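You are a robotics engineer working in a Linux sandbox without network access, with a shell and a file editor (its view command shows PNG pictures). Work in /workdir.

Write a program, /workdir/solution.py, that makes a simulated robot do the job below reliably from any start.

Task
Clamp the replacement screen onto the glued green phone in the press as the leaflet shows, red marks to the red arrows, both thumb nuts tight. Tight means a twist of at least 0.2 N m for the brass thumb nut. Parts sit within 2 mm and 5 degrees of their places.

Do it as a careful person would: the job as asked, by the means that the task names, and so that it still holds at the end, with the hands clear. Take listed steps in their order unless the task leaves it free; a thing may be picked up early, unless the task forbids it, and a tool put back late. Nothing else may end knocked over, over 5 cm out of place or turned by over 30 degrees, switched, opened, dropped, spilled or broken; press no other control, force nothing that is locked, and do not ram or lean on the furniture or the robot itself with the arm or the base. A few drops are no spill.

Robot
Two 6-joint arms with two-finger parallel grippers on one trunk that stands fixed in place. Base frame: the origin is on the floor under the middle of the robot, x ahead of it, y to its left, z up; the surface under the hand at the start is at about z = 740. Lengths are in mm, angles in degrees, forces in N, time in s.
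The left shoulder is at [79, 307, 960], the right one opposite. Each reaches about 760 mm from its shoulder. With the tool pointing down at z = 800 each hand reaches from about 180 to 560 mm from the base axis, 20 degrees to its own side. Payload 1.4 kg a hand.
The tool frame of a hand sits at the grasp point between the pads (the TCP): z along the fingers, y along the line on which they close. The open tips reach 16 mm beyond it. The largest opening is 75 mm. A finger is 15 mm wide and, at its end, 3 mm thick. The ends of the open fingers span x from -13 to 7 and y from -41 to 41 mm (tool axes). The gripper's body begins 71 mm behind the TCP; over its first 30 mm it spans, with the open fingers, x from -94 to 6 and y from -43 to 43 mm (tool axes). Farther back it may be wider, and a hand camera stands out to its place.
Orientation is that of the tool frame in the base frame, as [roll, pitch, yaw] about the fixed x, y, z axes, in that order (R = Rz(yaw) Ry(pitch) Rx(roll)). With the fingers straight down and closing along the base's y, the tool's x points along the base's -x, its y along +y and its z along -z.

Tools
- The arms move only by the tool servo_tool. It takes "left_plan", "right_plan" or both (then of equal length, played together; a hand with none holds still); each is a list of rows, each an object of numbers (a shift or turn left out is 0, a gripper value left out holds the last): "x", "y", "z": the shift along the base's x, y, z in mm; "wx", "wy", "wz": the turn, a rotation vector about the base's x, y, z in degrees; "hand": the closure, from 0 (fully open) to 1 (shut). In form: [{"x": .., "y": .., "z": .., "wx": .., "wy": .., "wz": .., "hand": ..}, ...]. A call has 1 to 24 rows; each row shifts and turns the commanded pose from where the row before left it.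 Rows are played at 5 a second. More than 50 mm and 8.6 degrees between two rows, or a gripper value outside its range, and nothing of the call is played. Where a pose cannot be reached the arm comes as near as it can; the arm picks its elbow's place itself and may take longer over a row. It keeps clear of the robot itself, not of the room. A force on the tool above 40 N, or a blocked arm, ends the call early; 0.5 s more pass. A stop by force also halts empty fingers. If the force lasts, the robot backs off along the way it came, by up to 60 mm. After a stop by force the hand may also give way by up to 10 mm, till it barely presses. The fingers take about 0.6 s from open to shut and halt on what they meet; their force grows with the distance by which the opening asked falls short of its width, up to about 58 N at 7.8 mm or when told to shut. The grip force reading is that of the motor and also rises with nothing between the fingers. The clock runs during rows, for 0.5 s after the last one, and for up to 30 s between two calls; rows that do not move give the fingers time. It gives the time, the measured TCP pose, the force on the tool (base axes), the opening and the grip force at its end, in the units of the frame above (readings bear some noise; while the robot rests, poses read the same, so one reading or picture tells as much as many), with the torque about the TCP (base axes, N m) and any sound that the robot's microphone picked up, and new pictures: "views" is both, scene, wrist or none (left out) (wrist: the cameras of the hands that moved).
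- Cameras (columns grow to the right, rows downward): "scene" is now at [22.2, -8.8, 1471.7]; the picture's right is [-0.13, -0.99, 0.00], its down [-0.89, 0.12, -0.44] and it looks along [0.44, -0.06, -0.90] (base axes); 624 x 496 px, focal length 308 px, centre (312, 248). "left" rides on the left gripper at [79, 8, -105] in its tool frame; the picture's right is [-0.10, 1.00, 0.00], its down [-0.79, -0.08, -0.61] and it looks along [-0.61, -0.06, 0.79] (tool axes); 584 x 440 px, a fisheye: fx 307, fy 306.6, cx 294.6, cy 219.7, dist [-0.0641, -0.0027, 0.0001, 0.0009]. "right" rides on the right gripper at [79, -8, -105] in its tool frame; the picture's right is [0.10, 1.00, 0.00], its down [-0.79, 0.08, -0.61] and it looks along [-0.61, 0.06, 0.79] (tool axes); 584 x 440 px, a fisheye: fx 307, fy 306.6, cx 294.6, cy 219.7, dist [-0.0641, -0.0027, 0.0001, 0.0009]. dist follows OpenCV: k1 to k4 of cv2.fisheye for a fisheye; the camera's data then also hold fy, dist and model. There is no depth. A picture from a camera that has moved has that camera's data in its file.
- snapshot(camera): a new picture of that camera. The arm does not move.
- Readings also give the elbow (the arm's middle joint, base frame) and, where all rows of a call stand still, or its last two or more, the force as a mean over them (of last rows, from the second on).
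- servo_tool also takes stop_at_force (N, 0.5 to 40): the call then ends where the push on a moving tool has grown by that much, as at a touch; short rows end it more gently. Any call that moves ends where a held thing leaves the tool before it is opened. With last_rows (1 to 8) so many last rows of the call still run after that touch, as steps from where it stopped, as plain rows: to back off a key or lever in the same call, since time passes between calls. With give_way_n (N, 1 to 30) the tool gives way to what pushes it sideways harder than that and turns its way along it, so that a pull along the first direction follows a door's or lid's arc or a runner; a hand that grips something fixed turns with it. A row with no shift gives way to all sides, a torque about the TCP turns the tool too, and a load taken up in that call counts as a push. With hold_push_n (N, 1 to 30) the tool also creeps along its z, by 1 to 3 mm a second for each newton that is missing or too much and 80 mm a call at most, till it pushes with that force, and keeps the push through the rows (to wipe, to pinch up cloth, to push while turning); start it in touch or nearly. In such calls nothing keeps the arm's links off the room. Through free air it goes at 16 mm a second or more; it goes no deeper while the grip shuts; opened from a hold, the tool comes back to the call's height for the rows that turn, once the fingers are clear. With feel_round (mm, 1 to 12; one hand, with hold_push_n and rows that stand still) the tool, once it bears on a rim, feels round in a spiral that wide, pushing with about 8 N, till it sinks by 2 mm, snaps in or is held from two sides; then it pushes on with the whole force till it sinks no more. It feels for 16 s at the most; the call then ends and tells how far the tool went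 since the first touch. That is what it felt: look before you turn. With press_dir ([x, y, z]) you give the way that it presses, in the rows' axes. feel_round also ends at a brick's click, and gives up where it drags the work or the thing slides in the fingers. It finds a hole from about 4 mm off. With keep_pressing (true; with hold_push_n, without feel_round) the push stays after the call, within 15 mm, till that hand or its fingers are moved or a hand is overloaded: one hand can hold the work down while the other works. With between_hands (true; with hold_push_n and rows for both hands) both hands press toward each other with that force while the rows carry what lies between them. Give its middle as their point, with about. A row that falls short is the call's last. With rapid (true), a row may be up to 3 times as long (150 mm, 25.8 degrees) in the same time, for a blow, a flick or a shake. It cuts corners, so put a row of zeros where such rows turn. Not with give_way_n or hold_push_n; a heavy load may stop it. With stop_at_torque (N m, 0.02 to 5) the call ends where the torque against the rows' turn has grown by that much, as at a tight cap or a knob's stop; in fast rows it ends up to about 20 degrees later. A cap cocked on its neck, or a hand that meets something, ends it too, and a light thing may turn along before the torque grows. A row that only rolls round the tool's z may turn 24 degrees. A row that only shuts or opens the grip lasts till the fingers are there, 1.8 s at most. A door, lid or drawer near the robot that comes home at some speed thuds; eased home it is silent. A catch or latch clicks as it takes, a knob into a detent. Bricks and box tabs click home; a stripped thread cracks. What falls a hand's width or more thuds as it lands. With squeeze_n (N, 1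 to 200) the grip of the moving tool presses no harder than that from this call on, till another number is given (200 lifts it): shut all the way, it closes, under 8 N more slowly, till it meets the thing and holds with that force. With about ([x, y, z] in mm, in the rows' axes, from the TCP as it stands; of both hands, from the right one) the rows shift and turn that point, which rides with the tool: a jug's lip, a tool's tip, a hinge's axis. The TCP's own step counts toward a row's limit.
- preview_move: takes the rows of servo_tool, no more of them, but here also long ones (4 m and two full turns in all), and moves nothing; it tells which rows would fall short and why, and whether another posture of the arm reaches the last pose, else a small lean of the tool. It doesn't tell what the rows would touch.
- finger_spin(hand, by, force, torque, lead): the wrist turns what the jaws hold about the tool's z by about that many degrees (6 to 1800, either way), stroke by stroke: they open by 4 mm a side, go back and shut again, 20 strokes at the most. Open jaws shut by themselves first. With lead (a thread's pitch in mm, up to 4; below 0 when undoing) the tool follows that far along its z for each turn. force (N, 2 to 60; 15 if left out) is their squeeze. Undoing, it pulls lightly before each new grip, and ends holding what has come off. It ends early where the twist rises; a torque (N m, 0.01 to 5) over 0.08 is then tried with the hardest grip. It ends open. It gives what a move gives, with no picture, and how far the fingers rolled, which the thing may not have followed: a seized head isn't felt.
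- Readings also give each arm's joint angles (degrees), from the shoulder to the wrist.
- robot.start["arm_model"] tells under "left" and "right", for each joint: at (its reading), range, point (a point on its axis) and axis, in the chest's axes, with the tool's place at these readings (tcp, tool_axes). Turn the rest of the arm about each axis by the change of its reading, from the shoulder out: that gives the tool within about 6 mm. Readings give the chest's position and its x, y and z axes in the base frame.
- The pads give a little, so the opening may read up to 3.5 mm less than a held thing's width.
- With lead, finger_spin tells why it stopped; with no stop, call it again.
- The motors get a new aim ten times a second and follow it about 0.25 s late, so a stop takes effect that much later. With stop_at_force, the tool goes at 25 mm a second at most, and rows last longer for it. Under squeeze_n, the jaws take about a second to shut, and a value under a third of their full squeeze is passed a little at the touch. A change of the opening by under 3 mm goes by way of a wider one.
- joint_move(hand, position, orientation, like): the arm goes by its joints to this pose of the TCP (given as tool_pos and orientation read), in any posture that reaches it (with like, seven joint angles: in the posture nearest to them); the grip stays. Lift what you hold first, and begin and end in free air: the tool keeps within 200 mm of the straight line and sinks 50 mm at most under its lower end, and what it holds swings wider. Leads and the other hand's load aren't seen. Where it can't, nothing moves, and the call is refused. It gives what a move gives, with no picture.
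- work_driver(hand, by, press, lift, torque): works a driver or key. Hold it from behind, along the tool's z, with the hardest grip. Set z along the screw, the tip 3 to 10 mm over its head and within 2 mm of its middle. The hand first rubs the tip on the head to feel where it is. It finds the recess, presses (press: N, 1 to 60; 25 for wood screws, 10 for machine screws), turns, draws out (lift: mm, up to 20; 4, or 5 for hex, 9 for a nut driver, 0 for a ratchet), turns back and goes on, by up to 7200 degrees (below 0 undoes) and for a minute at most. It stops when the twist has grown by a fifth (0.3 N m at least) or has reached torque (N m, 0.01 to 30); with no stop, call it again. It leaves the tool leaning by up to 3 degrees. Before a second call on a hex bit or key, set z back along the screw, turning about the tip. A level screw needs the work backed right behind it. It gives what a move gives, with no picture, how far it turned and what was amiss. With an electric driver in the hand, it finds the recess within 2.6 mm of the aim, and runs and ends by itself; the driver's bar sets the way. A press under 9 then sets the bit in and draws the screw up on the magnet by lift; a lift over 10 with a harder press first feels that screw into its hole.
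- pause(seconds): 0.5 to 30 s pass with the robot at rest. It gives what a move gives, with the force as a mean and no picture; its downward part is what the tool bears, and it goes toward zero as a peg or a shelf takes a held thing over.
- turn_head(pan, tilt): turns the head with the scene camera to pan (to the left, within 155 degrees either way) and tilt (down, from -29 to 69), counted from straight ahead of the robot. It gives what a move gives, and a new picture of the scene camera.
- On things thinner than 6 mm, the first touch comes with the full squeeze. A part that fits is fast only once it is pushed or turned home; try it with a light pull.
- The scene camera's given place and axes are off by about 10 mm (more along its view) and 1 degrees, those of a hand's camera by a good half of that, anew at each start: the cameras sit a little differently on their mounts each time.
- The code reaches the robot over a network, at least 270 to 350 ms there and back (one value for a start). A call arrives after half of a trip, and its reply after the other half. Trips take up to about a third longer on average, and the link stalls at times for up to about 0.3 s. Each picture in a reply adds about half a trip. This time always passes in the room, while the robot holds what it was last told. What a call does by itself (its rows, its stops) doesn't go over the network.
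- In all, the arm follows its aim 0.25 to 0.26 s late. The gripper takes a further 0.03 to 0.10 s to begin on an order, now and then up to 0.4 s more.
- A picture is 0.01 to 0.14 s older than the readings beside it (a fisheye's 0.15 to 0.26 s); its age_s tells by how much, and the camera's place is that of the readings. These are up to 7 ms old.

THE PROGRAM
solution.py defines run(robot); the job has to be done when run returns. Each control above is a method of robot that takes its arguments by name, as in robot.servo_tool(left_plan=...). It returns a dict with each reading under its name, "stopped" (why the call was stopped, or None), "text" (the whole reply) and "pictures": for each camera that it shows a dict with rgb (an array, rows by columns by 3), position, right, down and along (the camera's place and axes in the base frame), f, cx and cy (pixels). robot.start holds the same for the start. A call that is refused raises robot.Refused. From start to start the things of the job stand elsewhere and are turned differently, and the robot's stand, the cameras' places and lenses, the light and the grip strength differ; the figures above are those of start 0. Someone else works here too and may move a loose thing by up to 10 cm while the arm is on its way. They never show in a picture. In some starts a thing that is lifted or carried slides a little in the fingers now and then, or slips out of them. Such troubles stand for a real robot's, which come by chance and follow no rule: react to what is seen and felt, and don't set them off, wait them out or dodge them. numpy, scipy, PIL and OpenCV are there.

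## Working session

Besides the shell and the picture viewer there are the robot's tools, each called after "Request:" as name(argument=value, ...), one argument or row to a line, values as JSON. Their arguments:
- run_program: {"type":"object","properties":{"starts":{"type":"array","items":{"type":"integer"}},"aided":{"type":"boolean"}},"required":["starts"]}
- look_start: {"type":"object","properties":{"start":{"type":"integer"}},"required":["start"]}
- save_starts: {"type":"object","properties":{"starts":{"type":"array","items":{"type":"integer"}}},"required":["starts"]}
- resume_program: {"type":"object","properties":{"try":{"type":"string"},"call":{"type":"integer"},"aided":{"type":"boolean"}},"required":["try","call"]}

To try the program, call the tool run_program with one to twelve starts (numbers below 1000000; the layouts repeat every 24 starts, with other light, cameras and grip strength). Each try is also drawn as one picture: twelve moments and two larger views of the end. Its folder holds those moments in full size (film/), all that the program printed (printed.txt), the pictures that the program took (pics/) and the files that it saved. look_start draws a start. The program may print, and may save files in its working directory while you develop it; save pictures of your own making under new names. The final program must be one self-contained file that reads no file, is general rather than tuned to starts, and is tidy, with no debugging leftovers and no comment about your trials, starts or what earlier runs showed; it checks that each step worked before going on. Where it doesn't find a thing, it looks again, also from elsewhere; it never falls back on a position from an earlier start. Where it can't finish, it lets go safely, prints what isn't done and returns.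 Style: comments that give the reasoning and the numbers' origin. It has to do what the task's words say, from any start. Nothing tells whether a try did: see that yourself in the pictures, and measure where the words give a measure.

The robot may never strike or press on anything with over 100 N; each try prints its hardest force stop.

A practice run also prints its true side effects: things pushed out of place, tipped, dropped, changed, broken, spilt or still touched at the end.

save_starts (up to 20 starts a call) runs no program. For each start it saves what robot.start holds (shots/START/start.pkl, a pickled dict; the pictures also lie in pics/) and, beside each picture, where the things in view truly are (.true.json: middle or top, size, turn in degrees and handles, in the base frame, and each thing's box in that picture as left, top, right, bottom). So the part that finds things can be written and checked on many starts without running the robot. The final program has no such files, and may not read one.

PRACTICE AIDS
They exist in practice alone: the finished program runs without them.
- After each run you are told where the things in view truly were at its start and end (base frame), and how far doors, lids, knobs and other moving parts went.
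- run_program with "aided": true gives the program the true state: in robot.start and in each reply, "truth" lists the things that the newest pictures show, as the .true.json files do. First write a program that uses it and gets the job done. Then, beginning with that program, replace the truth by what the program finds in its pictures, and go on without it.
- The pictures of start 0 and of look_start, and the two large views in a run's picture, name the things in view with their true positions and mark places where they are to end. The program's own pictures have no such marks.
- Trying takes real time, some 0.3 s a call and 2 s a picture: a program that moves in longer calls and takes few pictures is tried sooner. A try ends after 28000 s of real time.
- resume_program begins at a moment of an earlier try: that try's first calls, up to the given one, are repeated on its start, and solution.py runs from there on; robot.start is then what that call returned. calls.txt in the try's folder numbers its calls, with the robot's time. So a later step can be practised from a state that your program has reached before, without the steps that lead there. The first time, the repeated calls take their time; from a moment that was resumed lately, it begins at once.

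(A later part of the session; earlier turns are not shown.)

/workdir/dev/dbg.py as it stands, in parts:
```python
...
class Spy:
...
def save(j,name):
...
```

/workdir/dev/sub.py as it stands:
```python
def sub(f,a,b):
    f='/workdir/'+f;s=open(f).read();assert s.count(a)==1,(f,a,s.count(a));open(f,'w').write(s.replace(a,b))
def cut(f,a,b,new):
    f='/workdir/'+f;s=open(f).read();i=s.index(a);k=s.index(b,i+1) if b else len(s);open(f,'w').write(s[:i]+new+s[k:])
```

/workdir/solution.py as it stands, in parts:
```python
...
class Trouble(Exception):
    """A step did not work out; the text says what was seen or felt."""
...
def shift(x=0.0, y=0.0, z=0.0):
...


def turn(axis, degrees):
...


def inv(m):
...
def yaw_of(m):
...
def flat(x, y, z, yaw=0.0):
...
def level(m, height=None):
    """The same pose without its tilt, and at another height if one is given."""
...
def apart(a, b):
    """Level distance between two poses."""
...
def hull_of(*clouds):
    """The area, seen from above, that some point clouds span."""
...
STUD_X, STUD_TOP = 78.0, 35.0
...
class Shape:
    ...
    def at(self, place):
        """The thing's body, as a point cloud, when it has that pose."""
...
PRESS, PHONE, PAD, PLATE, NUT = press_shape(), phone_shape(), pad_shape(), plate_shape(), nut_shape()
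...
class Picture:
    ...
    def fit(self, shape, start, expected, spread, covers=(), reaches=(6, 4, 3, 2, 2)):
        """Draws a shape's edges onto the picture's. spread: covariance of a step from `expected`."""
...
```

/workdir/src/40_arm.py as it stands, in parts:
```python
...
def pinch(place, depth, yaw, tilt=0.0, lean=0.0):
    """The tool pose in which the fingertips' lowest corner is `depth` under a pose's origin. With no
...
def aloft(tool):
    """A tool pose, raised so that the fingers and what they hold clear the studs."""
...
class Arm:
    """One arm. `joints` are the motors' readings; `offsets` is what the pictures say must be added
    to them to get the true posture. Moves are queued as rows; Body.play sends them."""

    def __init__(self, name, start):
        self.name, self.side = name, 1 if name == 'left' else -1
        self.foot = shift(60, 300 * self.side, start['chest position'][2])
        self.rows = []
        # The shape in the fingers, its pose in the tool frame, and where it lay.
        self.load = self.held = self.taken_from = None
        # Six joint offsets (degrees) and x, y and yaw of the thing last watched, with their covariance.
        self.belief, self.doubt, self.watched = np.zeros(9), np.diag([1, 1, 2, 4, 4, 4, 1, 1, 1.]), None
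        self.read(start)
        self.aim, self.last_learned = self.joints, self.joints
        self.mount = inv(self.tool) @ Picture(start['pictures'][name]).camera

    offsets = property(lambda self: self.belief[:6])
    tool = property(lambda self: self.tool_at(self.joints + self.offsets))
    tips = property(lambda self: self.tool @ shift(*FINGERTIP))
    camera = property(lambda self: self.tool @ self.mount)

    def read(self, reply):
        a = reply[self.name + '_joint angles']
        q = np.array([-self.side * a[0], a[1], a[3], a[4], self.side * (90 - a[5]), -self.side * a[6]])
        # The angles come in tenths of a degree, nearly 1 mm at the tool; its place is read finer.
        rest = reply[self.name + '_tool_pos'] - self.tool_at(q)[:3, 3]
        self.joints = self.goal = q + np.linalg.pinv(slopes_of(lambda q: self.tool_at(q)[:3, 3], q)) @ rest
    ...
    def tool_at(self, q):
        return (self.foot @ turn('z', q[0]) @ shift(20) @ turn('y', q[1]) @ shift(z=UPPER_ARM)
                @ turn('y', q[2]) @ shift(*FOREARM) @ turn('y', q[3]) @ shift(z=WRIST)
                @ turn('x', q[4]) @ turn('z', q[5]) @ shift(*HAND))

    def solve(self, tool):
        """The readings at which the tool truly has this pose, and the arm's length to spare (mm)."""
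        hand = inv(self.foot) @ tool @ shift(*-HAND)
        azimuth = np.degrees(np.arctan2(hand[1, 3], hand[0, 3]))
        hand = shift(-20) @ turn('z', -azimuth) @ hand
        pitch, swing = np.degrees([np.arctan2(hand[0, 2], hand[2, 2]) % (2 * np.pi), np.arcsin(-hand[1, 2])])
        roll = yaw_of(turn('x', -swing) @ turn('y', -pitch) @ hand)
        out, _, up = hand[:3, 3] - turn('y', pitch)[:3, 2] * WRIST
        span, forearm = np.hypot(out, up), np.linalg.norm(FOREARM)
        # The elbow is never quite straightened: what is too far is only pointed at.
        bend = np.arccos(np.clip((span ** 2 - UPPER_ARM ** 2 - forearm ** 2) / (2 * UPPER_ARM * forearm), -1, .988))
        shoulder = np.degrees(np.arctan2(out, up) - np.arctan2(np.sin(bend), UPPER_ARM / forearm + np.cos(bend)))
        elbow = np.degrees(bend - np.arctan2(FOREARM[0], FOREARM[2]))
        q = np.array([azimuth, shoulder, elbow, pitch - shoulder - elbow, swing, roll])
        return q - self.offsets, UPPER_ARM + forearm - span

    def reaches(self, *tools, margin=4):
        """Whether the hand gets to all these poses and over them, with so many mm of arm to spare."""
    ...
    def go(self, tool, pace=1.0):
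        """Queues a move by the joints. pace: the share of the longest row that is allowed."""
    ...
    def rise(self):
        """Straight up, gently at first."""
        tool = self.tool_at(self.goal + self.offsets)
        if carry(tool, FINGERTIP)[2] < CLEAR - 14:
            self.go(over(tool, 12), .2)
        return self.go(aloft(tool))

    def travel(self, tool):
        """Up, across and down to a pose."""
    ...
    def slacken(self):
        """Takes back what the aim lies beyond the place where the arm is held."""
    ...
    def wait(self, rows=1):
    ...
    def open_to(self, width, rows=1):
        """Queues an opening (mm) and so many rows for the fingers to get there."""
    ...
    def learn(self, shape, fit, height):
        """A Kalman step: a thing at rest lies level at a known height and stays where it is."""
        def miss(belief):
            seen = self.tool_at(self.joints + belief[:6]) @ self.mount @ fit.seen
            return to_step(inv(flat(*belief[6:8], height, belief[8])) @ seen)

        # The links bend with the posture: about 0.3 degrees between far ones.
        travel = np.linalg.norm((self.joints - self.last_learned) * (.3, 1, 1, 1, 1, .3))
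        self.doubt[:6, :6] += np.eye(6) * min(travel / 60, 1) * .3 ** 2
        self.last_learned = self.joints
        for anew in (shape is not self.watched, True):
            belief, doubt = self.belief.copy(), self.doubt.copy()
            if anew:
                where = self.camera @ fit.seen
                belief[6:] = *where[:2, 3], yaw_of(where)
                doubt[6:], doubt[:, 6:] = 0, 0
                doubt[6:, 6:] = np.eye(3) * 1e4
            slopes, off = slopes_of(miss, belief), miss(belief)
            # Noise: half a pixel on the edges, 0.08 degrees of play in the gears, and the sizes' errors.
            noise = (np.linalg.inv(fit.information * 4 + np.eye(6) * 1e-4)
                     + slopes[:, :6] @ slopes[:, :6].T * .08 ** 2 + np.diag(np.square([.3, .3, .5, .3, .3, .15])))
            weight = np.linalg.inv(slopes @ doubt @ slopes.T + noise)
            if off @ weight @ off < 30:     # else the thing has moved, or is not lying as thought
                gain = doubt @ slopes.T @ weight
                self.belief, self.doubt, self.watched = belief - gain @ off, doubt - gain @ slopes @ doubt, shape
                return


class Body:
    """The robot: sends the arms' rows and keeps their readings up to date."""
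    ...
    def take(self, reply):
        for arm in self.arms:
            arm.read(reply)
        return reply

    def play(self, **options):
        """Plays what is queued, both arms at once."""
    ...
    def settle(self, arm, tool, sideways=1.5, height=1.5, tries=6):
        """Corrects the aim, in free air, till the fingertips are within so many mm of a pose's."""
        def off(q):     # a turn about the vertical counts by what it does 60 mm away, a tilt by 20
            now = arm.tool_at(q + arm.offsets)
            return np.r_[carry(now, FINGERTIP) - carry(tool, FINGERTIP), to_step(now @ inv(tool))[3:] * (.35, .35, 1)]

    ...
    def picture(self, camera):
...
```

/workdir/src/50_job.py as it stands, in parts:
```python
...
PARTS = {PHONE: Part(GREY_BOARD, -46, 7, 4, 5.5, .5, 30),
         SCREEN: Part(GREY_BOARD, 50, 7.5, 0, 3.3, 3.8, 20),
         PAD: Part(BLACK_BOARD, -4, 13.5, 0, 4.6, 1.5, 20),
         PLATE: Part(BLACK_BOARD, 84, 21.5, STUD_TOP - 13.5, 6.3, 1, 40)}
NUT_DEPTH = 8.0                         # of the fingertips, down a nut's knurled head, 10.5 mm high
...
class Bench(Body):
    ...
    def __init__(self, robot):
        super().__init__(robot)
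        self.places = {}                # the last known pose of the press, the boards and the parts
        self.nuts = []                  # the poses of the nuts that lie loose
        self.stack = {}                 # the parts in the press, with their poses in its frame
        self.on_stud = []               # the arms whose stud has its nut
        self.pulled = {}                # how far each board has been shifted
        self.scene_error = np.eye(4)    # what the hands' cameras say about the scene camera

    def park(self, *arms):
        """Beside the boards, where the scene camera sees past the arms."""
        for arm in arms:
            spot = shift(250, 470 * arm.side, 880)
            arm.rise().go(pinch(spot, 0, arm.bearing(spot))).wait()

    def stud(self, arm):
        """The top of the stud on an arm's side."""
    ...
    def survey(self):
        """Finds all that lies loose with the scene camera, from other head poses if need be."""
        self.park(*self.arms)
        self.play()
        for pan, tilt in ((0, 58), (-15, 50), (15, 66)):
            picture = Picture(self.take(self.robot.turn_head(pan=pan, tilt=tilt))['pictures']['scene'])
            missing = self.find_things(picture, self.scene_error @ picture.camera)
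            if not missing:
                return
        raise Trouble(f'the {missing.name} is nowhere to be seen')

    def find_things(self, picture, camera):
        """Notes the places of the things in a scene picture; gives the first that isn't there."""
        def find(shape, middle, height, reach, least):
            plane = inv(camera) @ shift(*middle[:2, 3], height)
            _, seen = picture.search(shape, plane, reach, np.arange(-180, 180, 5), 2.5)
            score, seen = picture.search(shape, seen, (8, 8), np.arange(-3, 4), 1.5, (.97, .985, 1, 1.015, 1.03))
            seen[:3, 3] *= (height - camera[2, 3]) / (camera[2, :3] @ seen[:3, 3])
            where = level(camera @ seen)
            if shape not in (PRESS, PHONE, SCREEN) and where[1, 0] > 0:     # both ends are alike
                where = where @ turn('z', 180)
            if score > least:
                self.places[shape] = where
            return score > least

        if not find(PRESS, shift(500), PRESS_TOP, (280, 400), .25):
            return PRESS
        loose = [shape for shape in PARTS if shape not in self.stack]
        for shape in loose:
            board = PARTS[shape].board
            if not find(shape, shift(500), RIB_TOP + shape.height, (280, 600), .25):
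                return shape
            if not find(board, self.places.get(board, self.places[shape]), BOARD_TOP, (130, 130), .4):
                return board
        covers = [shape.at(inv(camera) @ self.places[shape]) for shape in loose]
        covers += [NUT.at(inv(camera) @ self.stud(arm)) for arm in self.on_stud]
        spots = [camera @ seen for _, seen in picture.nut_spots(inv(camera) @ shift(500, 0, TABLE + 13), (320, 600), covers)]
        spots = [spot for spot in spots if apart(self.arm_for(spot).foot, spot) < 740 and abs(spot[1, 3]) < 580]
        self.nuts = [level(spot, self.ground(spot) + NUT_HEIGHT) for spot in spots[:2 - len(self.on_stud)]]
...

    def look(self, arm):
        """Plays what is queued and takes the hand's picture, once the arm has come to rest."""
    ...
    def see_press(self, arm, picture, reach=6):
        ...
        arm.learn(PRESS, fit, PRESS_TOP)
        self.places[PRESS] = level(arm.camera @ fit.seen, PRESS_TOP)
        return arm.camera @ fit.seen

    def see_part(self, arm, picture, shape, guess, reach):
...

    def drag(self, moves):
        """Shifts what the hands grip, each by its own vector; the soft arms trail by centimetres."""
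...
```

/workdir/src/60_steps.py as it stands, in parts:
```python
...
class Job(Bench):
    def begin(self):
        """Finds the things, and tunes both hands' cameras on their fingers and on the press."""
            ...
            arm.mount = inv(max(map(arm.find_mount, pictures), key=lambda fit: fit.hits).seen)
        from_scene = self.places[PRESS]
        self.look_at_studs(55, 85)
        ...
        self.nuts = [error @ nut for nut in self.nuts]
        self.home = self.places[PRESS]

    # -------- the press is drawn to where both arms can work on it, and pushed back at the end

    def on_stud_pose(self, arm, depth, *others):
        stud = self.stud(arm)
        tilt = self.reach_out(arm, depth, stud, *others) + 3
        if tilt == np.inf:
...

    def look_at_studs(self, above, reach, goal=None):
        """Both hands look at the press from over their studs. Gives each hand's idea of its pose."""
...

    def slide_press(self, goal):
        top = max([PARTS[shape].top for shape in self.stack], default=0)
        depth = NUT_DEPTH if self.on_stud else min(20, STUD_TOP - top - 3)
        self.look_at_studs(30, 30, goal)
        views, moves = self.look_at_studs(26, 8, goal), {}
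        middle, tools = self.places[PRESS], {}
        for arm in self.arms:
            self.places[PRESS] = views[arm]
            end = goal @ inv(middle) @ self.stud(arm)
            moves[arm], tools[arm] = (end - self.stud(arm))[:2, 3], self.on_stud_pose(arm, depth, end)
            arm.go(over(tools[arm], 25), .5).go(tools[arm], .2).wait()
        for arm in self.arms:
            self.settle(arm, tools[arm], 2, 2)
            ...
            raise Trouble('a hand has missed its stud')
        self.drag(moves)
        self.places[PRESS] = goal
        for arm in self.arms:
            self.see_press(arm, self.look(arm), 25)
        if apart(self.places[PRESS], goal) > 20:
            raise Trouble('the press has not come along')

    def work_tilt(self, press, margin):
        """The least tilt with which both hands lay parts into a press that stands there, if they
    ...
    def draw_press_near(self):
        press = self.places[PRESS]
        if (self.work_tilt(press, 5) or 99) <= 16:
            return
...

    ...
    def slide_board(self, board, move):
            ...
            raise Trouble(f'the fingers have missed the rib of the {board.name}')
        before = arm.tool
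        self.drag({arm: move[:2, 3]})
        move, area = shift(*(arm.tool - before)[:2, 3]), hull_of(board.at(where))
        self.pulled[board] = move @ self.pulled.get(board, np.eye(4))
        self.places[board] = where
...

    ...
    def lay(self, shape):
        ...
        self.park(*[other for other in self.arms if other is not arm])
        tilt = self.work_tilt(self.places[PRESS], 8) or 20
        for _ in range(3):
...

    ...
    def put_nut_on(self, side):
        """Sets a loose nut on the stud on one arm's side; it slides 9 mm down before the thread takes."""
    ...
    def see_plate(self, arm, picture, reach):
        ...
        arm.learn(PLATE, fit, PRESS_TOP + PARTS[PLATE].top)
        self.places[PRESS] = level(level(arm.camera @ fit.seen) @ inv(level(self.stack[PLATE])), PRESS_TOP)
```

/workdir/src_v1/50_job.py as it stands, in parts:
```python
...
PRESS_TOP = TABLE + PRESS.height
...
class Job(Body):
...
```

```bash
cd /workdir/dev && python3 - <<'EOF'
from sub import *
f='src/40_arm.py'
sub(f,'''    to them to get the true posture. Moves are queued as rows; Body.play sends them."""''','''    to them to get the true posture; `anchor` shifts the result so that both arms and the scene camera
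    agree on where the press is. Moves are queued as rows; Body.play sends them."""''')
sub(f,"        self.foot = shift(60, 300 * self.side, start['chest position'][2])\n","        self.root, self.anchor = shift(60, 300 * self.side, start['chest position'][2]), np.eye(4)\n")
sub(f,"    tool = property(lambda self: self.tool_at(self.joints + self.offsets))\n","    foot = property(lambda self: self.anchor @ self.root)\n    tool = property(lambda self: self.true_tool(self.joints))\n")
sub(f,"return (self.foot @ turn('z', q[0])","return (self.root @ turn('z', q[0])")
sub(f,"    def solve(self, tool):","    def true_tool(self, q):\n        return self.anchor @ self.tool_at(q + self.offsets)\n\n    def solve(self, tool):")
sub(f,"self.tool_at(self.goal + self.offsets)","self.true_tool(self.goal)")
sub(f,"where = self.camera @ fit.seen","where = inv(self.anchor) @ self.camera @ fit.seen")
sub(f,"arm.tool_at(q + arm.offsets)","arm.true_tool(q)")
f='src/50_job.py'
sub(f,"        self.scene_error = np.eye(4)    # what the hands' cameras say about the scene camera\n","")
sub(f,"spot = shift(250, 470 * arm.side, 880)","spot = arm.anchor @ shift(250, 470 * arm.side, 880)")
sub(f,"self.find_things(picture, self.scene_error @ picture.camera)","self.find_things(picture)")
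sub(f,"def find_things(self, picture, camera):","def find_things(self, picture):")
sub(f,'''first that isn't there."""\n''','''first that isn't there."""\n        camera = picture.camera\n\n''')
sub(f,'''        self.places[PRESS] = level(arm.camera @ fit.seen, PRESS_TOP)
        return arm.camera @ fit.seen
''','''        self.agree(arm, arm.camera @ fit.seen)
        return arm.camera @ fit.seen

    def agree(self, arm, press):
        """An arm's own idea of a place is off by up to 15 mm, so it is tied to the press."""
        arm.anchor = shift(*(self.places[PRESS] - press)[:2, 3]) @ arm.anchor
        self.places[PRESS] = flat(*self.places[PRESS][:3, 3], yaw_of(press))
''')
f='src/60_steps.py'
cut(f,"        from_scene =","    # -------- the press is drawn",'''        self.home = self.places[PRESS]
        for arm in self.arms:
            arm.travel(self.on_stud_pose(arm, -55))
        for arm in self.arms:
            self.see_press(arm, self.look(arm), 85)

''')
cut(f,"    def look_at_studs","        for arm in self.arms:\n            self.settle(arm, tools",'''    def slide_press(self, goal):
        top = max([PARTS[shape].top for shape in self.stack], default=0)
        depth = NUT_DEPTH if self.on_stud else min(20, STUD_TOP - top - 3)
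        move, tools = shift(*(goal - self.places[PRESS])[:2, 3]), {}
        for arm in self.arms:
            arm.open_to(45).travel(aloft(self.on_stud_pose(arm, depth, move @ self.stud(arm))))
        for arm in self.arms:
            self.see_press(arm, self.look(arm), 30)
            tools[arm] = self.on_stud_pose(arm, depth, move @ self.stud(arm))
        for arm in self.arms:
            arm.travel(tools[arm]).wait()
''')
sub(f,'''        self.drag(moves)
        self.places[PRESS] = goal
        for arm in self.arms:
            self.see_press(arm, self.look(arm), 25)
        if apart(self.places[PRESS], goal) > 20:
            raise Trouble('the press has not come along')
''','''        self.places[PRESS] = self.drag(self.arms, move) @ self.places[PRESS]
        for arm in self.arms:
            self.see_press(arm, self.look(arm), 15)
        if apart(self.places[PRESS], goal) > 15:
            raise Trouble('the press has not come along')
''')
sub(f,"self.work_tilt(press, 5) or 99) <= 16","self.work_tilt(press, 0 if self.stack else 8) or 99) <= 16")
sub(f,'''        before = arm.tool
        self.drag({arm: move[:2, 3]})
        move, area = shift(*(arm.tool - before)[:2, 3]), hull_of(board.at(where))
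''','''        move, area = self.drag([arm], move), hull_of(board.at(where))
''')
sub(f,"        self.places[PRESS] = level(level(arm.camera @ fit.seen) @ inv(level(self.stack[PLATE])), PRESS_TOP)\n","        self.agree(arm, level(arm.camera @ fit.seen) @ inv(level(self.stack[PLATE])))\n")
sub(f,"tilt = self.work_tilt(self.places[PRESS], 8) or 20","tilt = next((tilt for tilt in (8, 12, 16) if arm.reaches(pinch(self.places[PRESS], 0, 90 - 90 * arm.side, tilt), margin=8)), 20)")
cut('src/50_job.py',"    def drag(",None,'''    def drag(self, arms, move):
        """Shifts what these hands grip, and lets go. Gives the shift that was made."""
        starts, extra = {arm: arm.tool for arm in arms}, {arm: np.zeros(2) for arm in arms}
        way = move[:2, 3]
        shares = np.linspace(0, 1, int(np.linalg.norm(way) / 8) + 2)[1:]
        for _ in range(4):      # the soft arms trail by a centimetre or two, which is then added
            for arm in arms:
                for share in shares:
                    arm.go(shift(*(way * share + extra[arm])) @ starts[arm])
                arm.wait()
            self.play()
            rest = {arm: way - (arm.tool - starts[arm])[:2, 3] for arm in arms}
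            print('drag', [(rest[arm], arm.force) for arm in arms])  #DEV
            if max(map(np.linalg.norm, rest.values())) < 4:
                break
            extra, shares = {arm: np.clip(extra[arm] + rest[arm], -35, 35) for arm in arms}, (1,)
        for arm in arms:        # unloaded first, or the hands would jump when they open
            arm.slacken().wait(2).open_to(45, 3).rise()
        self.play()
        return shift(*way - np.mean(list(rest.values()), 0))

''')
EOF
cat >> dbg.py <<'EOF'
def logged(body):
    def run(robot):
        import sys,traceback
        out=sys.stdout;sys.stdout=open('log.txt','w',buffering=1);msg='ok'
        try: body(Spy(robot))
        except Exception as e: traceback.print_exc(file=sys.stdout);msg='FAIL '+repr(e)[:200]
        sys.stdout=out;print(msg)
    return run
EOF
cat > e10.py <<'EOF'
@logged
def run(robot):
    j=Job(robot);j.begin()
    for shape in PARTS: j.lay(shape);save(j,shape.name)
    for a in (j.right,j.left): j.put_nut_on(a)
    save(j,'nuts')
EOF
cd ..; (cat src/[1-8]*.py dev/dbg.py dev/e10.py) > solution.py; sed -n '/== place_part/,/STATE/p' runs/018_start0/printed.txt | grep -v 'see#\|TRUTH'
```

```text
== place_part ['left', 'phone'] call 15
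  settle in 7 calls, to call 26 [-0.9   1.13 -1.1   0.06  0.02 -0.09]
misfit [-0.99 -1.12  4.46  0.   -0.03  0.03] 1.5168168028629383 [-0.3 -1.3 -0.5]
  settle in 6 calls, to call 33 [-0.46  0.19 -0.9  -0.25 -0.25 -0.01]
misfit [-0.67 -0.12  1.41  0.58  0.02  0.32] 0.8117790907004102 [ 1.9 -1.4 -2.5]
  settle in 3 calls, to call 37 [ 0.01 -0.   -0.58 -0.37 -0.59 -0.26]
misfit [ 0.09 -0.07  4.95  0.48  0.13 -0.23] 0.3317377960175009 [ 0.8 -0.7 -1.6]
lowered [-0.37 -0.15  1.49 -0.   -0.23  0.24] 1.7423007144676774 [-3.   1.5 -0.1]
  settle in 1 calls, to call 41 [-0.9  -0.37 -0.28 -0.04  0.13 -0.09]
RESULT phone [-0.15 -0.06  0.25  0.02 -0.1   0.  ]
STATE phone at call 43 clock None
```

Request:
run_program(
  starts=[0,1,2,6],
  aided=true,
)

```text
start 0: the program ran to its end; ended at 167 s after 94 calls; force stops 0; side effects: none; picture: runs/019_start0/film.png
truly, at the start (base frame, mm): glued green phone middle [439.0, 298.0, 757.0], turned -120.0 degrees; replacement screen middle [522.0, 250.0, 754.0], turned -120.0 degrees; yellow rubber pad middle [415.0, -297.0, 756.0], turned -68.0 degrees; blue pressure plate middle [496.0, -263.0, 757.0], turned -68.0 degrees; brass thumb nut middle [411.0, -393.0, 753.0], turned 101.0 degrees; brass thumb nut middle [365.0, -57.0, 747.0], turned -20.0 degrees; black press board middle [418.0, -295.0, 747.0], turned -68.0 degrees; screen press base middle [465.0, -20.0, 765.0], turned -90.0 degrees; grey screen board middle [479.0, 275.0, 746.0], turned -120.0 degrees
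truly, at the end (base frame, mm): glued green phone middle [451.0, 1.0, 758.0], turned -92.0 degrees; yellow rubber pad middle [415.0, -297.0, 756.0], turned -68.0 degrees; blue pressure plate middle [496.0, -263.0, 757.0], turned -68.0 degrees; brass thumb nut middle [411.0, -393.0, 753.0], turned 101.0 degrees; brass thumb nut middle [365.0, -57.0, 747.0], turned -20.0 degrees; screen press base middle [451.0, 0.0, 765.0], turned -92.0 degrees; grey screen board middle [479.0, 275.0, 746.0], turned -120.0 degrees; black press board middle [418.0, -295.0, 747.0], turned -68.0 degrees; press leaflet middle [773.0, -45.0, 873.0], turned -82.0 degrees
FAIL AttributeError("'Job' object has no attribute 'scene_error'")

start 1: the program ran to its end; ended at 97 s after 48 calls; force stops 0; side effects: none; picture: runs/019_start1/film.png
truly, at the start (base frame, mm): glued green phone middle [486.0, 288.0, 757.0], turned -70.0 degrees; replacement screen middle [576.0, 322.0, 754.0], turned -70.0 degrees; yellow rubber pad middle [572.0, -336.0, 756.0], turned -100.0 degrees; blue pressure plate middle [659.0, -350.0, 757.0], turned -100.0 degrees; brass thumb nut middle [399.0, -197.0, 747.0], turned -81.0 degrees; brass thumb nut middle [382.0, -411.0, 747.0], turned 89.0 degrees; screen press base middle [565.0, -20.0, 765.0], turned -90.0 degrees; grey screen board middle [529.0, 304.0, 746.0], turned -70.0 degrees; black press board middle [576.0, -336.0, 747.0], turned -100.0 degrees
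truly, at the end (base frame, mm): glued green phone middle [462.0, -9.0, 758.0], turned -90.0 degrees; replacement screen middle [576.0, 322.0, 754.0], turned -70.0 degrees; yellow rubber pad middle [572.0, -336.0, 756.0], turned -100.0 degrees; blue pressure plate middle [659.0, -350.0, 757.0], turned -100.0 degrees; brass thumb nut middle [399.0, -197.0, 747.0], turned -81.0 degrees; brass thumb nut middle [382.0, -411.0, 747.0], turned 89.0 degrees; screen press base middle [462.0, -9.0, 765.0], turned -91.0 degrees; grey screen board middle [529.0, 304.0, 746.0], turned -70.0 degrees; press leaflet middle [807.0, 41.0, 873.0], turned -95.0 degrees; black press board middle [576.0, -336.0, 747.0], turned -100.0 degrees
FAIL AttributeError("'Job' object has no attribute 'scene_error'")

start 2: the program ran to its end; ended at 100 s after 42 calls; force stops 0; side effects: none; picture: runs/019_start2/film.png
truly, at the start (base frame, mm): glued green phone middle [450.0, 147.0, 757.0], turned -79.0 degrees; replacement screen middle [544.0, 165.0, 754.0], turned -79.0 degrees; yellow rubber pad middle [399.0, -442.0, 756.0], turned -101.0 degrees; blue pressure plate middle [485.0, -459.0, 757.0], turned -101.0 degrees; brass thumb nut middle [369.0, -33.0, 747.0], turned 141.0 degrees; brass thumb nut middle [585.0, -456.0, 747.0], turned -159.0 degrees; screen press base middle [465.0, -120.0, 765.0], turned -90.0 degrees; black press board middle [403.0, -443.0, 747.0], turned -101.0 degrees; grey screen board middle [495.0, 155.0, 746.0], turned -79.0 degrees
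truly, at the end (base frame, mm): glued green phone middle [469.0, 142.0, 757.0], turned -61.0 degrees; replacement screen middle [544.0, 165.0, 754.0], turned -79.0 degrees; yellow rubber pad middle [399.0, -442.0, 756.0], turned -101.0 degrees; blue pressure plate middle [485.0, -459.0, 757.0], turned -101.0 degrees; brass thumb nut middle [307.0, -423.0, 753.0], turned 72.0 degrees; brass thumb nut middle [585.0, -456.0, 747.0], turned -159.0 degrees; screen press base middle [404.0, -65.0, 765.0], turned -89.0 degrees; grey screen board middle [495.0, 155.0, 746.0], turned -79.0 degrees; black press board middle [403.0, -443.0, 747.0], turned -101.0 degrees; press leaflet middle [769.0, -26.0, 873.0], turned -93.0 degrees
FAIL Trouble('a move ended early (stopped in row 10 (left hand): the held thing left the tool; the commanded pose is now the measured one)')

start 6: the program ran to its end; ended at 112 s after 49 calls; force stops 0; side effects: none; picture: runs/019_start6/film.png
truly, at the start (base frame, mm): glued green phone middle [376.0, 351.0, 757.0], turned -86.0 degrees; replacement screen middle [472.0, 357.0, 754.0], turned -86.0 degrees; yellow rubber pad middle [549.0, -232.0, 756.0], turned -87.0 degrees; blue pressure plate middle [636.0, -227.0, 757.0], turned -87.0 degrees; brass thumb nut middle [616.0, 117.0, 747.0], turned -88.0 degrees; brass thumb nut middle [399.0, 80.0, 747.0], turned 22.0 degrees; screen press base middle [515.0, 80.0, 765.0], turned -90.0 degrees; grey screen board middle [422.0, 354.0, 746.0], turned -86.0 degrees; black press board middle [553.0, -232.0, 747.0], turned -87.0 degrees
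truly, at the end (base frame, mm): glued green phone middle [455.0, 24.0, 758.0], turned -89.0 degrees; yellow rubber pad middle [549.0, -232.0, 756.0], turned -87.0 degrees; blue pressure plate middle [636.0, -227.0, 757.0], turned -87.0 degrees; brass thumb nut middle [616.0, 117.0, 747.0], turned -88.0 degrees; brass thumb nut middle [458.0, -233.0, 753.0], turned -18.0 degrees; screen press base middle [455.0, 24.0, 765.0], turned -90.0 degrees; black press board middle [553.0, -232.0, 747.0], turned -87.0 degrees; grey screen board middle [422.0, 354.0, 746.0], turned -86.0 degrees; press leaflet middle [839.0, 165.0, 873.0], turned -90.0 degrees
FAIL AttributeError("'Job' object has no attribute 'scene_error'")
```

```bash
cd /workdir; cat > dev/lg.sh <<'EOF'
#!/bin/bash
# usage: lg.sh run [from-pattern [to-pattern]] : compact log
f=$(ls -d /workdir/runs/$1)/log.txt
sed -n "/${2:-.}/,/${3:-NEVER}/p" $f | grep -v TRUTH | sed 's/ off \[.*//; s/score [0-9.]* //; s/ at \[[^]]*\]//; s/  */ /g' | cut -c1-170
EOF
chmod +x dev/lg.sh; dev/lg.sh 019_start0 slide_press; dev/lg.sh 019_start2 pick_part | head -20; grep -h drag runs/019_start[126]/log.txt | sed 's/array//g; s/  */ /g'
```

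```text
== slide_press [[460.0, 10.0, 755.0]] call 7
 see#10 l press share 0.86 hits 218 vs guess [ 0.78 0.73 1.18 0.05 -0.07 0.59]
 see#11 r press share 0.88 hits 225 vs guess [ 0.04 0.3 -0.36 0.03 -0.07 -0.94]
 settle in 2 calls, to call 13 [-0.32 0.02 0.64 -0.04 0.08 0.2 ]
 settle in 2 calls, to call 15 [-0.84 -1.57 -1.31 -0.06 0.04 -0.18]
drag [(array([-9.19, 10.82]), array([ 3.5, -5.5, -2. ])), (array([-7.46, 10.46]), array([ 4.6, -0.5, -0.4]))]
drag [(array([-4.74, 1.78]), array([ 3.4, -3.4, -1.4])), (array([1. , 0.41]), array([ 8.1, -2.7, 0.2]))]
drag [(array([ 4.05, -10.57]), array([ 3.1, -2.9, -2.5])), (array([ 10.14, -10.96]), array([-1. , -7.6, 1.5]))]
drag [(array([ 4.19, -5.94]), array([-0.7, 3.2, -1.8])), (array([ 7.04, -6.11]), array([-3.6, 0.1, -0.2]))]
 see#22 l press share 0.84 hits 215 vs guess [-2.42 1.75 0.77 -0.07 -0.11 -1. ]
 see#23 r press share 0.90 hits 226 vs guess [ 0.55 1.54 1.27 -0.09 0.12 -0.91]
== pick_part ['left', 'phone', 8] call 23
 see#26 l phone share 0.99 hits 330 vs guess [-2.75 -4. -0.52 -0.66 -0.21 -0.53]
 see#28 l phone share 0.95 hits 330 vs guess [-0.34 -0.04 -0.26 -0.26 -0.17 0.04]
 settle in 2 calls, to call 30 [ 0.22 -0.43 -0.56 -0.01 -0.16 0.12]
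== place_part ['left', 'phone'] call 31
 see#33 l phone share 0.96 hits 309 vs guess [ 0.32 -0.07 0.74 -0.41 0. -3.09]
 see#33 l press share 0.95 hits 105 vs guess [2.95 2.09 1.12 0.87 0.58 0.01]
 see#35 l phone share 0.97 hits 311 vs guess [ 0.01 -0.07 0.01 0.14 0.07 -0.11]
 see#35 l press share 0.97 hits 128 vs guess [ 0.4 0.12 0.25 -0.28 -0.37 -0.12]
 settle in 4 calls, to call 39 [-0.22 -0.15 0.39 -0.08 -0.06 0.2 ]
 see#40 l phone share 0.95 hits 304 vs guess [-0.02 -0.05 0.01 0.08 -0.36 0.16]
 see#40 l press share 0.96 hits 140 vs guess [ 0.14 0.36 1.04 -0.05 -0.29 0.03]
misfit [ 0.05 -0.57 5.36 0.19 -0.15 0.33] 0.9364928827201826 [-0.3 0. -1. ]
 settle in 3 calls, to call 43 [ 0.08 0.09 0.6 -0.29 -0.31 -0.17]
 see#44 l phone share 0.96 hits 308 vs guess [ 0.03 -0.06 -0.04 0.01 -0.02 0.02]
 see#44 l press share 0.95 hits 139 vs guess [-0.1 0.46 0.61 0.02 -0.13 -0.08]
misfit [ 0.04 -0.42 5.95 0.32 -0.16 -0.07] 0.4913668552208132 [ 2.9 -3.1 -1.7]
 see#46 l phone share 0.96 hits 307 vs guess [ 0.01 -0.06 -0. 0.01 0. 0.03]
 see#46 l press share 0.98 hits 141 vs guess [-0.13 -0.83 -0.47 -0.18 -0.07 0.04]
lowered [ 0.45 0.26 3.58 0.32 -0.05 -0.1 ] 3.7917537023294696 [ 0.6 -0.2 -0.2]
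 settle in 6 calls, to call 52 [ 0.03 -0.16 0.05 -0.12 -0.03 0.02]
 see#53 l phone share 0.96 hits 309 vs guess [ 0.01 -0.06 -0.01 -0.01 -0.05 0.06]
 see#53 l press share 0.97 hits 143 vs guess [-0.24 0.5 -0.07 -0.16 -0.15 0.1 ]
misfit [ 0.42 -0.49 6.11 0.18 -0.02 -0.02] 0.6666354379864685 [ 0.3 -0.1 -1.3]
 see#55 l phone share 0.94 hits 303 vs guess [-0.03 -0.06 0.03 0.13 -0.16 0.04]
 see#55 l press share 0.97 hits 138 vs guess [ 0.13 0.02 -0.78 -0.09 -0.05 -0.1 ]
lowered [ 0.63 -0.36 3.27 0.35 -0.19 0.27] 3.631786304622441 [-1.1 1.4 1.7]
 settle in 7 calls, to call 62 [-0.06 1.37 -1.15 0. 0.08 0.37]
 see#63 l phone share 0.94 hits 302 vs guess [-0. -0.06 0. 0.03 -0.08 0.05]
 see#63 l press share 0.96 hits 144 vs guess [-1.5 0.98 0.32 0.06 -0.06 0.31]
misfit [ 0.13 -1.09 4.53 -0.11 -0.03 0.12] 1.226742143420836 [ 3.5 -2.7 -2.2]
 settle in 6 calls, to call 69 [ 0.22 0.23 -0.73 -0.16 -0.06 0.03]
 see#70 l phone share 0.96 hits 308 vs guess [-0.04 -0.05 0.07 0.04 0.04 0.04]
 see#70 l press share 0.96 hits 140 vs guess [-0.38 0.09 -0. -0.12 -0.08 -0.02]
misfit [ 0.1 0.09 5.34 0.22 -0.03 0.09] 0.21129174881494295 [-0.4 0.5 -1. ]
 see#72 l phone share 0.94 hits 301 vs guess [ 0.14 -0.01 -0.01 -0.22 0.97 0.27]
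 see#72 l press share 0.97 hits 134 vs guess [ 0.01 -0.15 -0.48 -0.07 -0.07 -0.05]
lowered [-0.69 -0.07 1.8 -0.07 1.09 0.34] 3.0065104453640856 [-1.7 0.8 2. ]
 settle in 7 calls, to call 79 [-1.11 0.7 -1.39 -0.07 0.02 -0.23]
 see#80 l phone share 0.93 hits 296 vs guess [ 0.22 -0.01 -0.05 -0.35 0.74 0.5 ]
 see#80 l press share 0.97 hits 138 vs guess [ 0.55 -0.07 0.41 -0.13 -0.14 0.05]
misfit [-0.94 -1.1 4.15 -0.23 0.81 0.22] 1.6346806711487716 [-0.2 -0.3 -1.3]
 settle in 6 calls, to call 86 [-1.06 0.87 -0.5 0.29 0.35 -0.01]
 see#87 l phone share 0.94 hits 300 vs guess [ 0.03 -0.02 -0.05 -0.04 -0.02 0.04]
 see#87 l press share 0.96 hits 136 vs guess [-0.05 0.08 0.18 -0.03 -0.15 -0.07]
misfit [-0.67 -1.16 5.28 -0.38 0.39 0.11] 1.4395528077928927 [ 2.4 -1.9 -0.3]
 settle in 1 calls, to call 88 [ 0.02 -0.16 -0.07 0.13 0.15 -0.21]
 see#89 l phone share 0.95 hits 304 vs guess [-0.03 -0.02 0.04 0.02 0.03 0.01]
 see#89 l press share 0.97 hits 142 vs guess [ 0.42 0.2 0.08 -0.04 -0.17 0.04]
misfit [-0.24 -0.17 5.89 -0.1 0.32 -0.24] 0.5014329887484378 [-0.3 0.7 -1.8]
 see#91 l phone share 0.92 hits 293 vs guess [ 0. -0.05 -0.05 0.2 -0.46 0.17]
 see#91 l press share 0.97 hits 133 vs guess [-0.32 -0.45 -0.82 -0.04 -0.04 0. ]
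lowered [-0.52 -0.27 1.01 0.14 -0.28 0.16] 1.369981075608108 [-1.4 0. 0.5]
 settle in 1 calls, to call 92 [-0.7 -0.39 -0.18 0.11 0.13 -0.12]
 see#94 l press share 0.98 hits 192 vs guess [-0.08 -0.55 0.65 0. 0.21 -0.23]
 see#94 l phone share 0.98 hits 328 vs guess [-0.39 -0.02 0.46 -0.03 -0.04 0.24]
RESULT phone [-0.39 -0.02 0.46 -0.03 -0.04 0.24]
Traceback (most recent call last):
 File "solution.py", line 1181, in run
 try: body(Spy(robot))
 ~~~~^^^^^^^^^^^^
 File "solution.py", line 1188, in run
 for shape in PARTS: j.lay(shape);save(j,shape.name)
 ~~~~^^^^^^^^^^^^^^
 File "solution.py", line 1162, in save
 pickle.dump(dict(arms=[(a.belief,a.doubt,a.mount) for a in j.arms],places={k.name:v for k,v in j.places.items()},stack={k.name:v for k,v in j.stack.items()},pulled={k.na
 ^^^^^^^^^^^^^
AttributeError: 'Job' object has no attribute 'scene_error'
== pick_part ['left', 'phone', 8] call 33
 see#35 l phone share 0.99 hits 331 vs guess [-3.92 3.92 0.31 -0.05 0.98 1.42]
 see#37 l phone share 0.95 hits 330 vs guess [-0.46 -0.07 -0.16 0.12 0.33 0.04]
 settle in 2 calls, to call 39 [ 1.79 0.26 0.28 0.09 -0.28 -0.04]
== place_part ['left', 'phone'] call 40
 !call 41 servo_tool stopped in row 10 (left hand): the held thing left the tool; the commanded pose is now the measured one ['stopped in row 10 (left hand): the held thi
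Traceback (most recent call last):
 File "solution.py", line 1181, in run
 try: body(Spy(robot))
 ~~~~^^^^^^^^^^^^
 File "solution.py", line 1188, in run
 for shape in PARTS: j.lay(shape);save(j,shape.name)
 ~~~~~^^^^^^^
 File "solution.py", line 1080, in lay
 return self.place_part(arm, shape)
 ~~~~~~~~~~~~~~~^^^^^^^^^^^^
 File "solution.py", line 1173, in g
 try: return f(self,*a,**k)
 ~^^^^^^^^^^^^^
 File "solution.py", line 1043, in place_part
drag [(([-15.83, 1.85]), ([ 5.9, -1.3, -2.6])), (([-15.87, 1.21]), ([ 5.4, 0. , -0.1]))]
drag [(([1.73, 1.05]), ([ 5.3, -0.5, -3.2])), (([ 2.59, -0. ]), ([ 5.4, 0.2, -0.1]))]
drag [(([-14.87, 11.31]), ([ 5. , -5.4, -0.3])), (([-15.75, 9.63]), ([ 4. , -2.9, -0.5]))]
drag [(([-0.41, -0.22]), ([ 5. , -4.2, 0.7])), (([-1.89, -1.39]), ([ 4.8, -3.4, -1.4]))]
drag [(([-13.22, -11.76]), ([ 4.8, 3.4, -0.9])), (([-16.31, -11.66]), ([ 5.9, 4.7, -3.5]))]
drag [(([1.06, 0.01]), ([ 5.3, 1.9, -3.1])), (([-0.42, 0.15]), ([ 6.6, 4.9, -6.7]))]
```

```bash
cd /workdir && wc -l src/*.py dev/dbg.py dev/e10.py && cat src/10_geom.py src/20_things.py
```

```text
   97 src/10_geom.py
  135 src/20_things.py
  160 src/30_vision.py
  254 src/40_arm.py
  238 src/50_job.py
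  241 src/60_steps.py
   59 dev/dbg.py
    6 dev/e10.py
 1190 total
import itertools
from collections import namedtuple

import cv2
import numpy as np
from scipy.spatial.transform import Rotation


class Trouble(Exception):
    """A step did not work out; the text says what was seen or felt."""


# ---------------------------------------------------------------- poses
# A pose is a 4x4 matrix. A "step" is six numbers: a shift (mm) and a rotation vector (degrees).

def pose(place=(0, 0, 0), axes=np.eye(3)):
    m = np.eye(4)
    m[:3, :3], m[:3, 3] = axes, place
    return m


def shift(x=0.0, y=0.0, z=0.0):
    return pose((x, y, z))


def turn(axis, degrees):
    c, s = np.cos(np.radians(degrees)), np.sin(np.radians(degrees))
    i, j = {'x': (1, 2), 'y': (2, 0), 'z': (0, 1)}[axis]
    m = np.eye(4)
    m[i, i], m[i, j], m[j, i], m[j, j] = c, -s, s, c
    return m


def inv(m):
    return pose(-m[:3, :3].T @ m[:3, 3], m[:3, :3].T)


def carry(m, points):
    return np.asarray(points, float) @ m[:3, :3].T + m[:3, 3]


def from_step(step):
    return pose(step[:3], Rotation.from_rotvec(step[3:], degrees=True).as_matrix())


def to_step(m):
    return np.r_[m[:3, 3], Rotation.from_matrix(m[:3, :3]).as_rotvec(degrees=True)]


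def step_map(m):
    """The matrix that rewrites a small step given in frame m as one in m's parent frame."""
    out = np.kron(np.eye(2), m[:3, :3])
    out[:3, 3:] = np.radians(np.cross(m[:3, 3], m[:3, :3].T).T)
    return out


def slopes_of(function, at):
    """The Jacobian, by small differences."""
    return np.array([function(at + step) - function(at) for step in np.eye(len(at)) * .01]).T / .01


def yaw_of(m):
    return np.degrees(np.arctan2(m[1, 0], m[0, 0]))


def tilt_of(m):
    return np.degrees(np.arccos(np.clip(m[2, 2], -1, 1)))


def flat(x, y, z, yaw=0.0):
    return shift(x, y, z) @ turn('z', yaw)


def level(m, height=None):
    """The same pose without its tilt, and at another height if one is given."""
    return flat(*m[:2, 3], m[2, 3] if height is None else height, yaw_of(m))


def wrap(degrees):
    return (degrees + 180) % 360 - 180


def apart(a, b):
    """Level distance between two poses."""
    return float(np.hypot(*(a[:2, 3] - b[:2, 3])))



def hull_of(*clouds):
    """The area, seen from above, that some point clouds span."""
    return cv2.convexHull(np.vstack(clouds)[:, :2].astype('f4'))


def outside(area, place):
    """How far a pose lies outside an area; below 0 within it."""
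    return -cv2.pointPolygonTest(area, place[:2, 3].tolist(), True)

# ---------------------------------------------------------------- the things
# Sizes were measured in close pictures. Each thing's frame has its origin in the middle of its
# top face and x along its length; the red marks and the red arrows are at the -x end.

TABLE = 740.0           # height of the table, as the robot's description gives it
BOARD_TOP = TABLE + 6   # both boards are 6 mm thick ...
RIB_TOP = TABLE + 13    # ... and carry each part on two ribs, 7 mm high and 6 wide
PRESS_TOP = TABLE + 15
RIB_X = 35.0
STUD_X, STUD_TOP = 78.0, 35.0
NUT_RADIUS, NUT_HEIGHT = 13.6, 15.0

# An outline is looked for in the mix of red, green and blue in which its inside is the brighter.
MIXES = {'light': (.33, .33, .33), 'dark': (-.4, -.4, -.2), 'red': (1, -.5, -.5),
         'green': (-.5, 1, -.5), 'not green': (.5, -1, .5), 'yellow': (.5, .5, -1),
         'blue': (-1, 0, 1), 'not blue': (0, -.5, -.5), 'brass': (.5, .5, -1)}
BRASS = list(MIXES).index('brass')


def mixed(rgb, mix):
    grey = rgb @ np.array(list(MIXES.values())[mix], 'f4')
    # Brass mirrors the room, from near black to near white: only its hue's depth is to be trusted.
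    return grey * 170 / (rgb[..., 0] + 30) if mix == BRASS else grey


def box(x0, x1, y0, y1, radius=0.0):
    """Corners of a rectangle, anticlockwise, rounded if a radius is given."""
    r = radius
    middles = [(x1 - r, y1 - r), (x0 + r, y1 - r), (x0 + r, y0 + r), (x1 - r, y0 + r)]
    return np.array([(x + r * np.cos(a), y + r * np.sin(a)) for k, (x, y) in enumerate(middles)
                     for a in np.radians(90 * k + np.linspace(0, 90, 4 if r else 1))])


def circle(x, y, radius, corners=12):
    a = np.linspace(0, 2 * np.pi, corners, endpoint=False)
    return (x, y) + radius / np.cos(np.pi / corners) * np.c_[np.cos(a), np.sin(a)]


def outline(corners, mix, z=0.0, wall=0.0, spacing=3.0):
    """Sample points along a level outline: place, direction, mix, height of the wall below."""
    corners = np.array(corners, float)
    if cv2.contourArea(corners.astype('f4'), True) < 0:
        corners = corners[::-1]
    samples = []
    for a, b in zip(corners, np.roll(corners, -1, 0)):
        length = np.linalg.norm(b - a)
        count = max(1, int(length / spacing))
        for t in (np.arange(count) + .5) / count:
            samples.append([*(a + t * (b - a)), z, *(b - a) / length, 0, list(MIXES).index(mix), wall])
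    return samples


class Shape:
    """What the cameras can see of a thing: its rim, its thickness and its edges."""

    def __init__(self, name, rim, height, samples):
        self.name, self.rim, self.height = name, np.array(rim, float), height
        self.length, self.width = np.ptp(self.rim, axis=0)
        samples = np.array(samples, float)
        self.points, self.along = samples[:, :3], samples[:, 3:6]
        self.mix, self.wall = samples[:, 6].astype(int), samples[:, 7]

    def at(self, place):
        """The thing's body, as a point cloud, when it has that pose."""
        top = np.array(outline(self.rim, 'light', spacing=6))[:, :3]
        return carry(place, np.r_[top, top - (0, 0, self.height)])


def press_shape():
    rim = box(-95, 95, -46, 46, 6)
    edges = outline(rim, 'dark', -.7, 14, 6)
    corner = np.array([(34, 37.5), (68, 37.5), (68, 12.5), (63, 12.5), (63, 30.5), (34, 30.5)])
    for side in (-1, 1):
        edges += outline(corner * (1, side), 'light', 4) + outline(corner * (-1, side), 'light', 4)
        edges += outline([(-91, 28.2 * side), (-91, 39.8 * side), (-78.4, 34 * side)], 'red', .1)
    return Shape('press', rim, 15, edges)


def phone_shape():
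    rim = box(-62, 62, -29.5, 29.5, 7)
    return Shape('phone', rim, 7,
                 outline(rim, 'green', 0, 6) + outline(box(-60.2, 60.2, -27.7, 27.7, 5), 'not green', -.7)
                 + outline(box(-46.3, -29.2, -22.8, 2.9), 'red', -2.2) + outline(box(-56.8, -53.1, -7, 7), 'red', -2.2)
                 + outline(box(-24.5, 41.7, -21.8, 21.8), 'dark', -2.2) + outline(box(46, 52.6, -7, 7), 'dark', -2.2))


def screen_shapes():
    """The whole screen, and only its red mark, slit and lens, which show on any background."""
    rim = box(-60, 60, -27.5, 27.5, 5)
    marks = (outline(box(-58.1, -49.45, -23.4, -10.7), 'red', spacing=1.5)
             + outline(box(-55, -53.35, -6.4, 6.4), 'light', spacing=1.5)
             + outline(circle(-54.15, 14.75, 1.3), 'light'))
    return Shape('screen', rim, 2, outline(rim, 'dark', 0, 2) + marks), Shape("screen's mark", rim, 2, marks)


def pad_shape():
    rim = box(-59, 59, -27, 27, 5)
    return Shape('pad', rim, 6, outline(rim, 'yellow', 0, 6))


def plate_shape():
    half = np.array([(61.3, -26.9), (87.7, -13), (87.7, 13), (61.3, 26.9)])
    rim = np.r_[half, -half]
    holes = [outline(circle(x, 0, 4), 'not blue') for x in (-STUD_X, STUD_X)]
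    return Shape('plate', rim, 8, outline(rim, 'blue', 0, 8) + holes[0] + holes[1])


def nut_shape():
    rim = circle(0, 0, NUT_RADIUS, 36)
    return Shape('nut', rim, NUT_HEIGHT, outline(rim, 'brass', -.4, 10.5))


def board_shape(name, length, width):
    rim = box(-length / 2, length / 2, -width / 2, width / 2, 8)
    return Shape(name, rim, 6, outline(rim, 'dark', -.5, 5, 6))


def finger_shape(opening):
    """The silhouette of both fingers in the tool frame: up the outside, over the tip, down the back."""
    line = np.array([(4.8, 24.9, -67), (7.2, 23.1, -50.1), (7, 7.5, -12.3), (6.9, 2.65, 15.8), (6, 0, 15.3),
                     (-4.4, 0, 15.4), (-16.7, -.1, 1), (-54.8, 2.5, -41)]) + (0, opening / 2, 0)
    samples = []
    for side in (1, -1):
        for a, b, count in zip(line * (1, side, 1), line[1:] * (1, side, 1), (5, 14, 14, 3, 4, 10, 14)):
            for t in np.linspace(0, 1, count + 4)[2:-2]:
                samples.append([*(a + t * (b - a)), *side * (b - a) / np.linalg.norm(b - a),
                                list(MIXES).index('dark'), 0])
    return Shape('fingers', line[:, :2], 0, samples)


PRESS, PHONE, PAD, PLATE, NUT = press_shape(), phone_shape(), pad_shape(), plate_shape(), nut_shape()
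SCREEN, SCREEN_MARKS = screen_shapes()
GREY_BOARD, BLACK_BOARD = board_shape('grey board', 190, 220), board_shape('black board', 220, 260)
```

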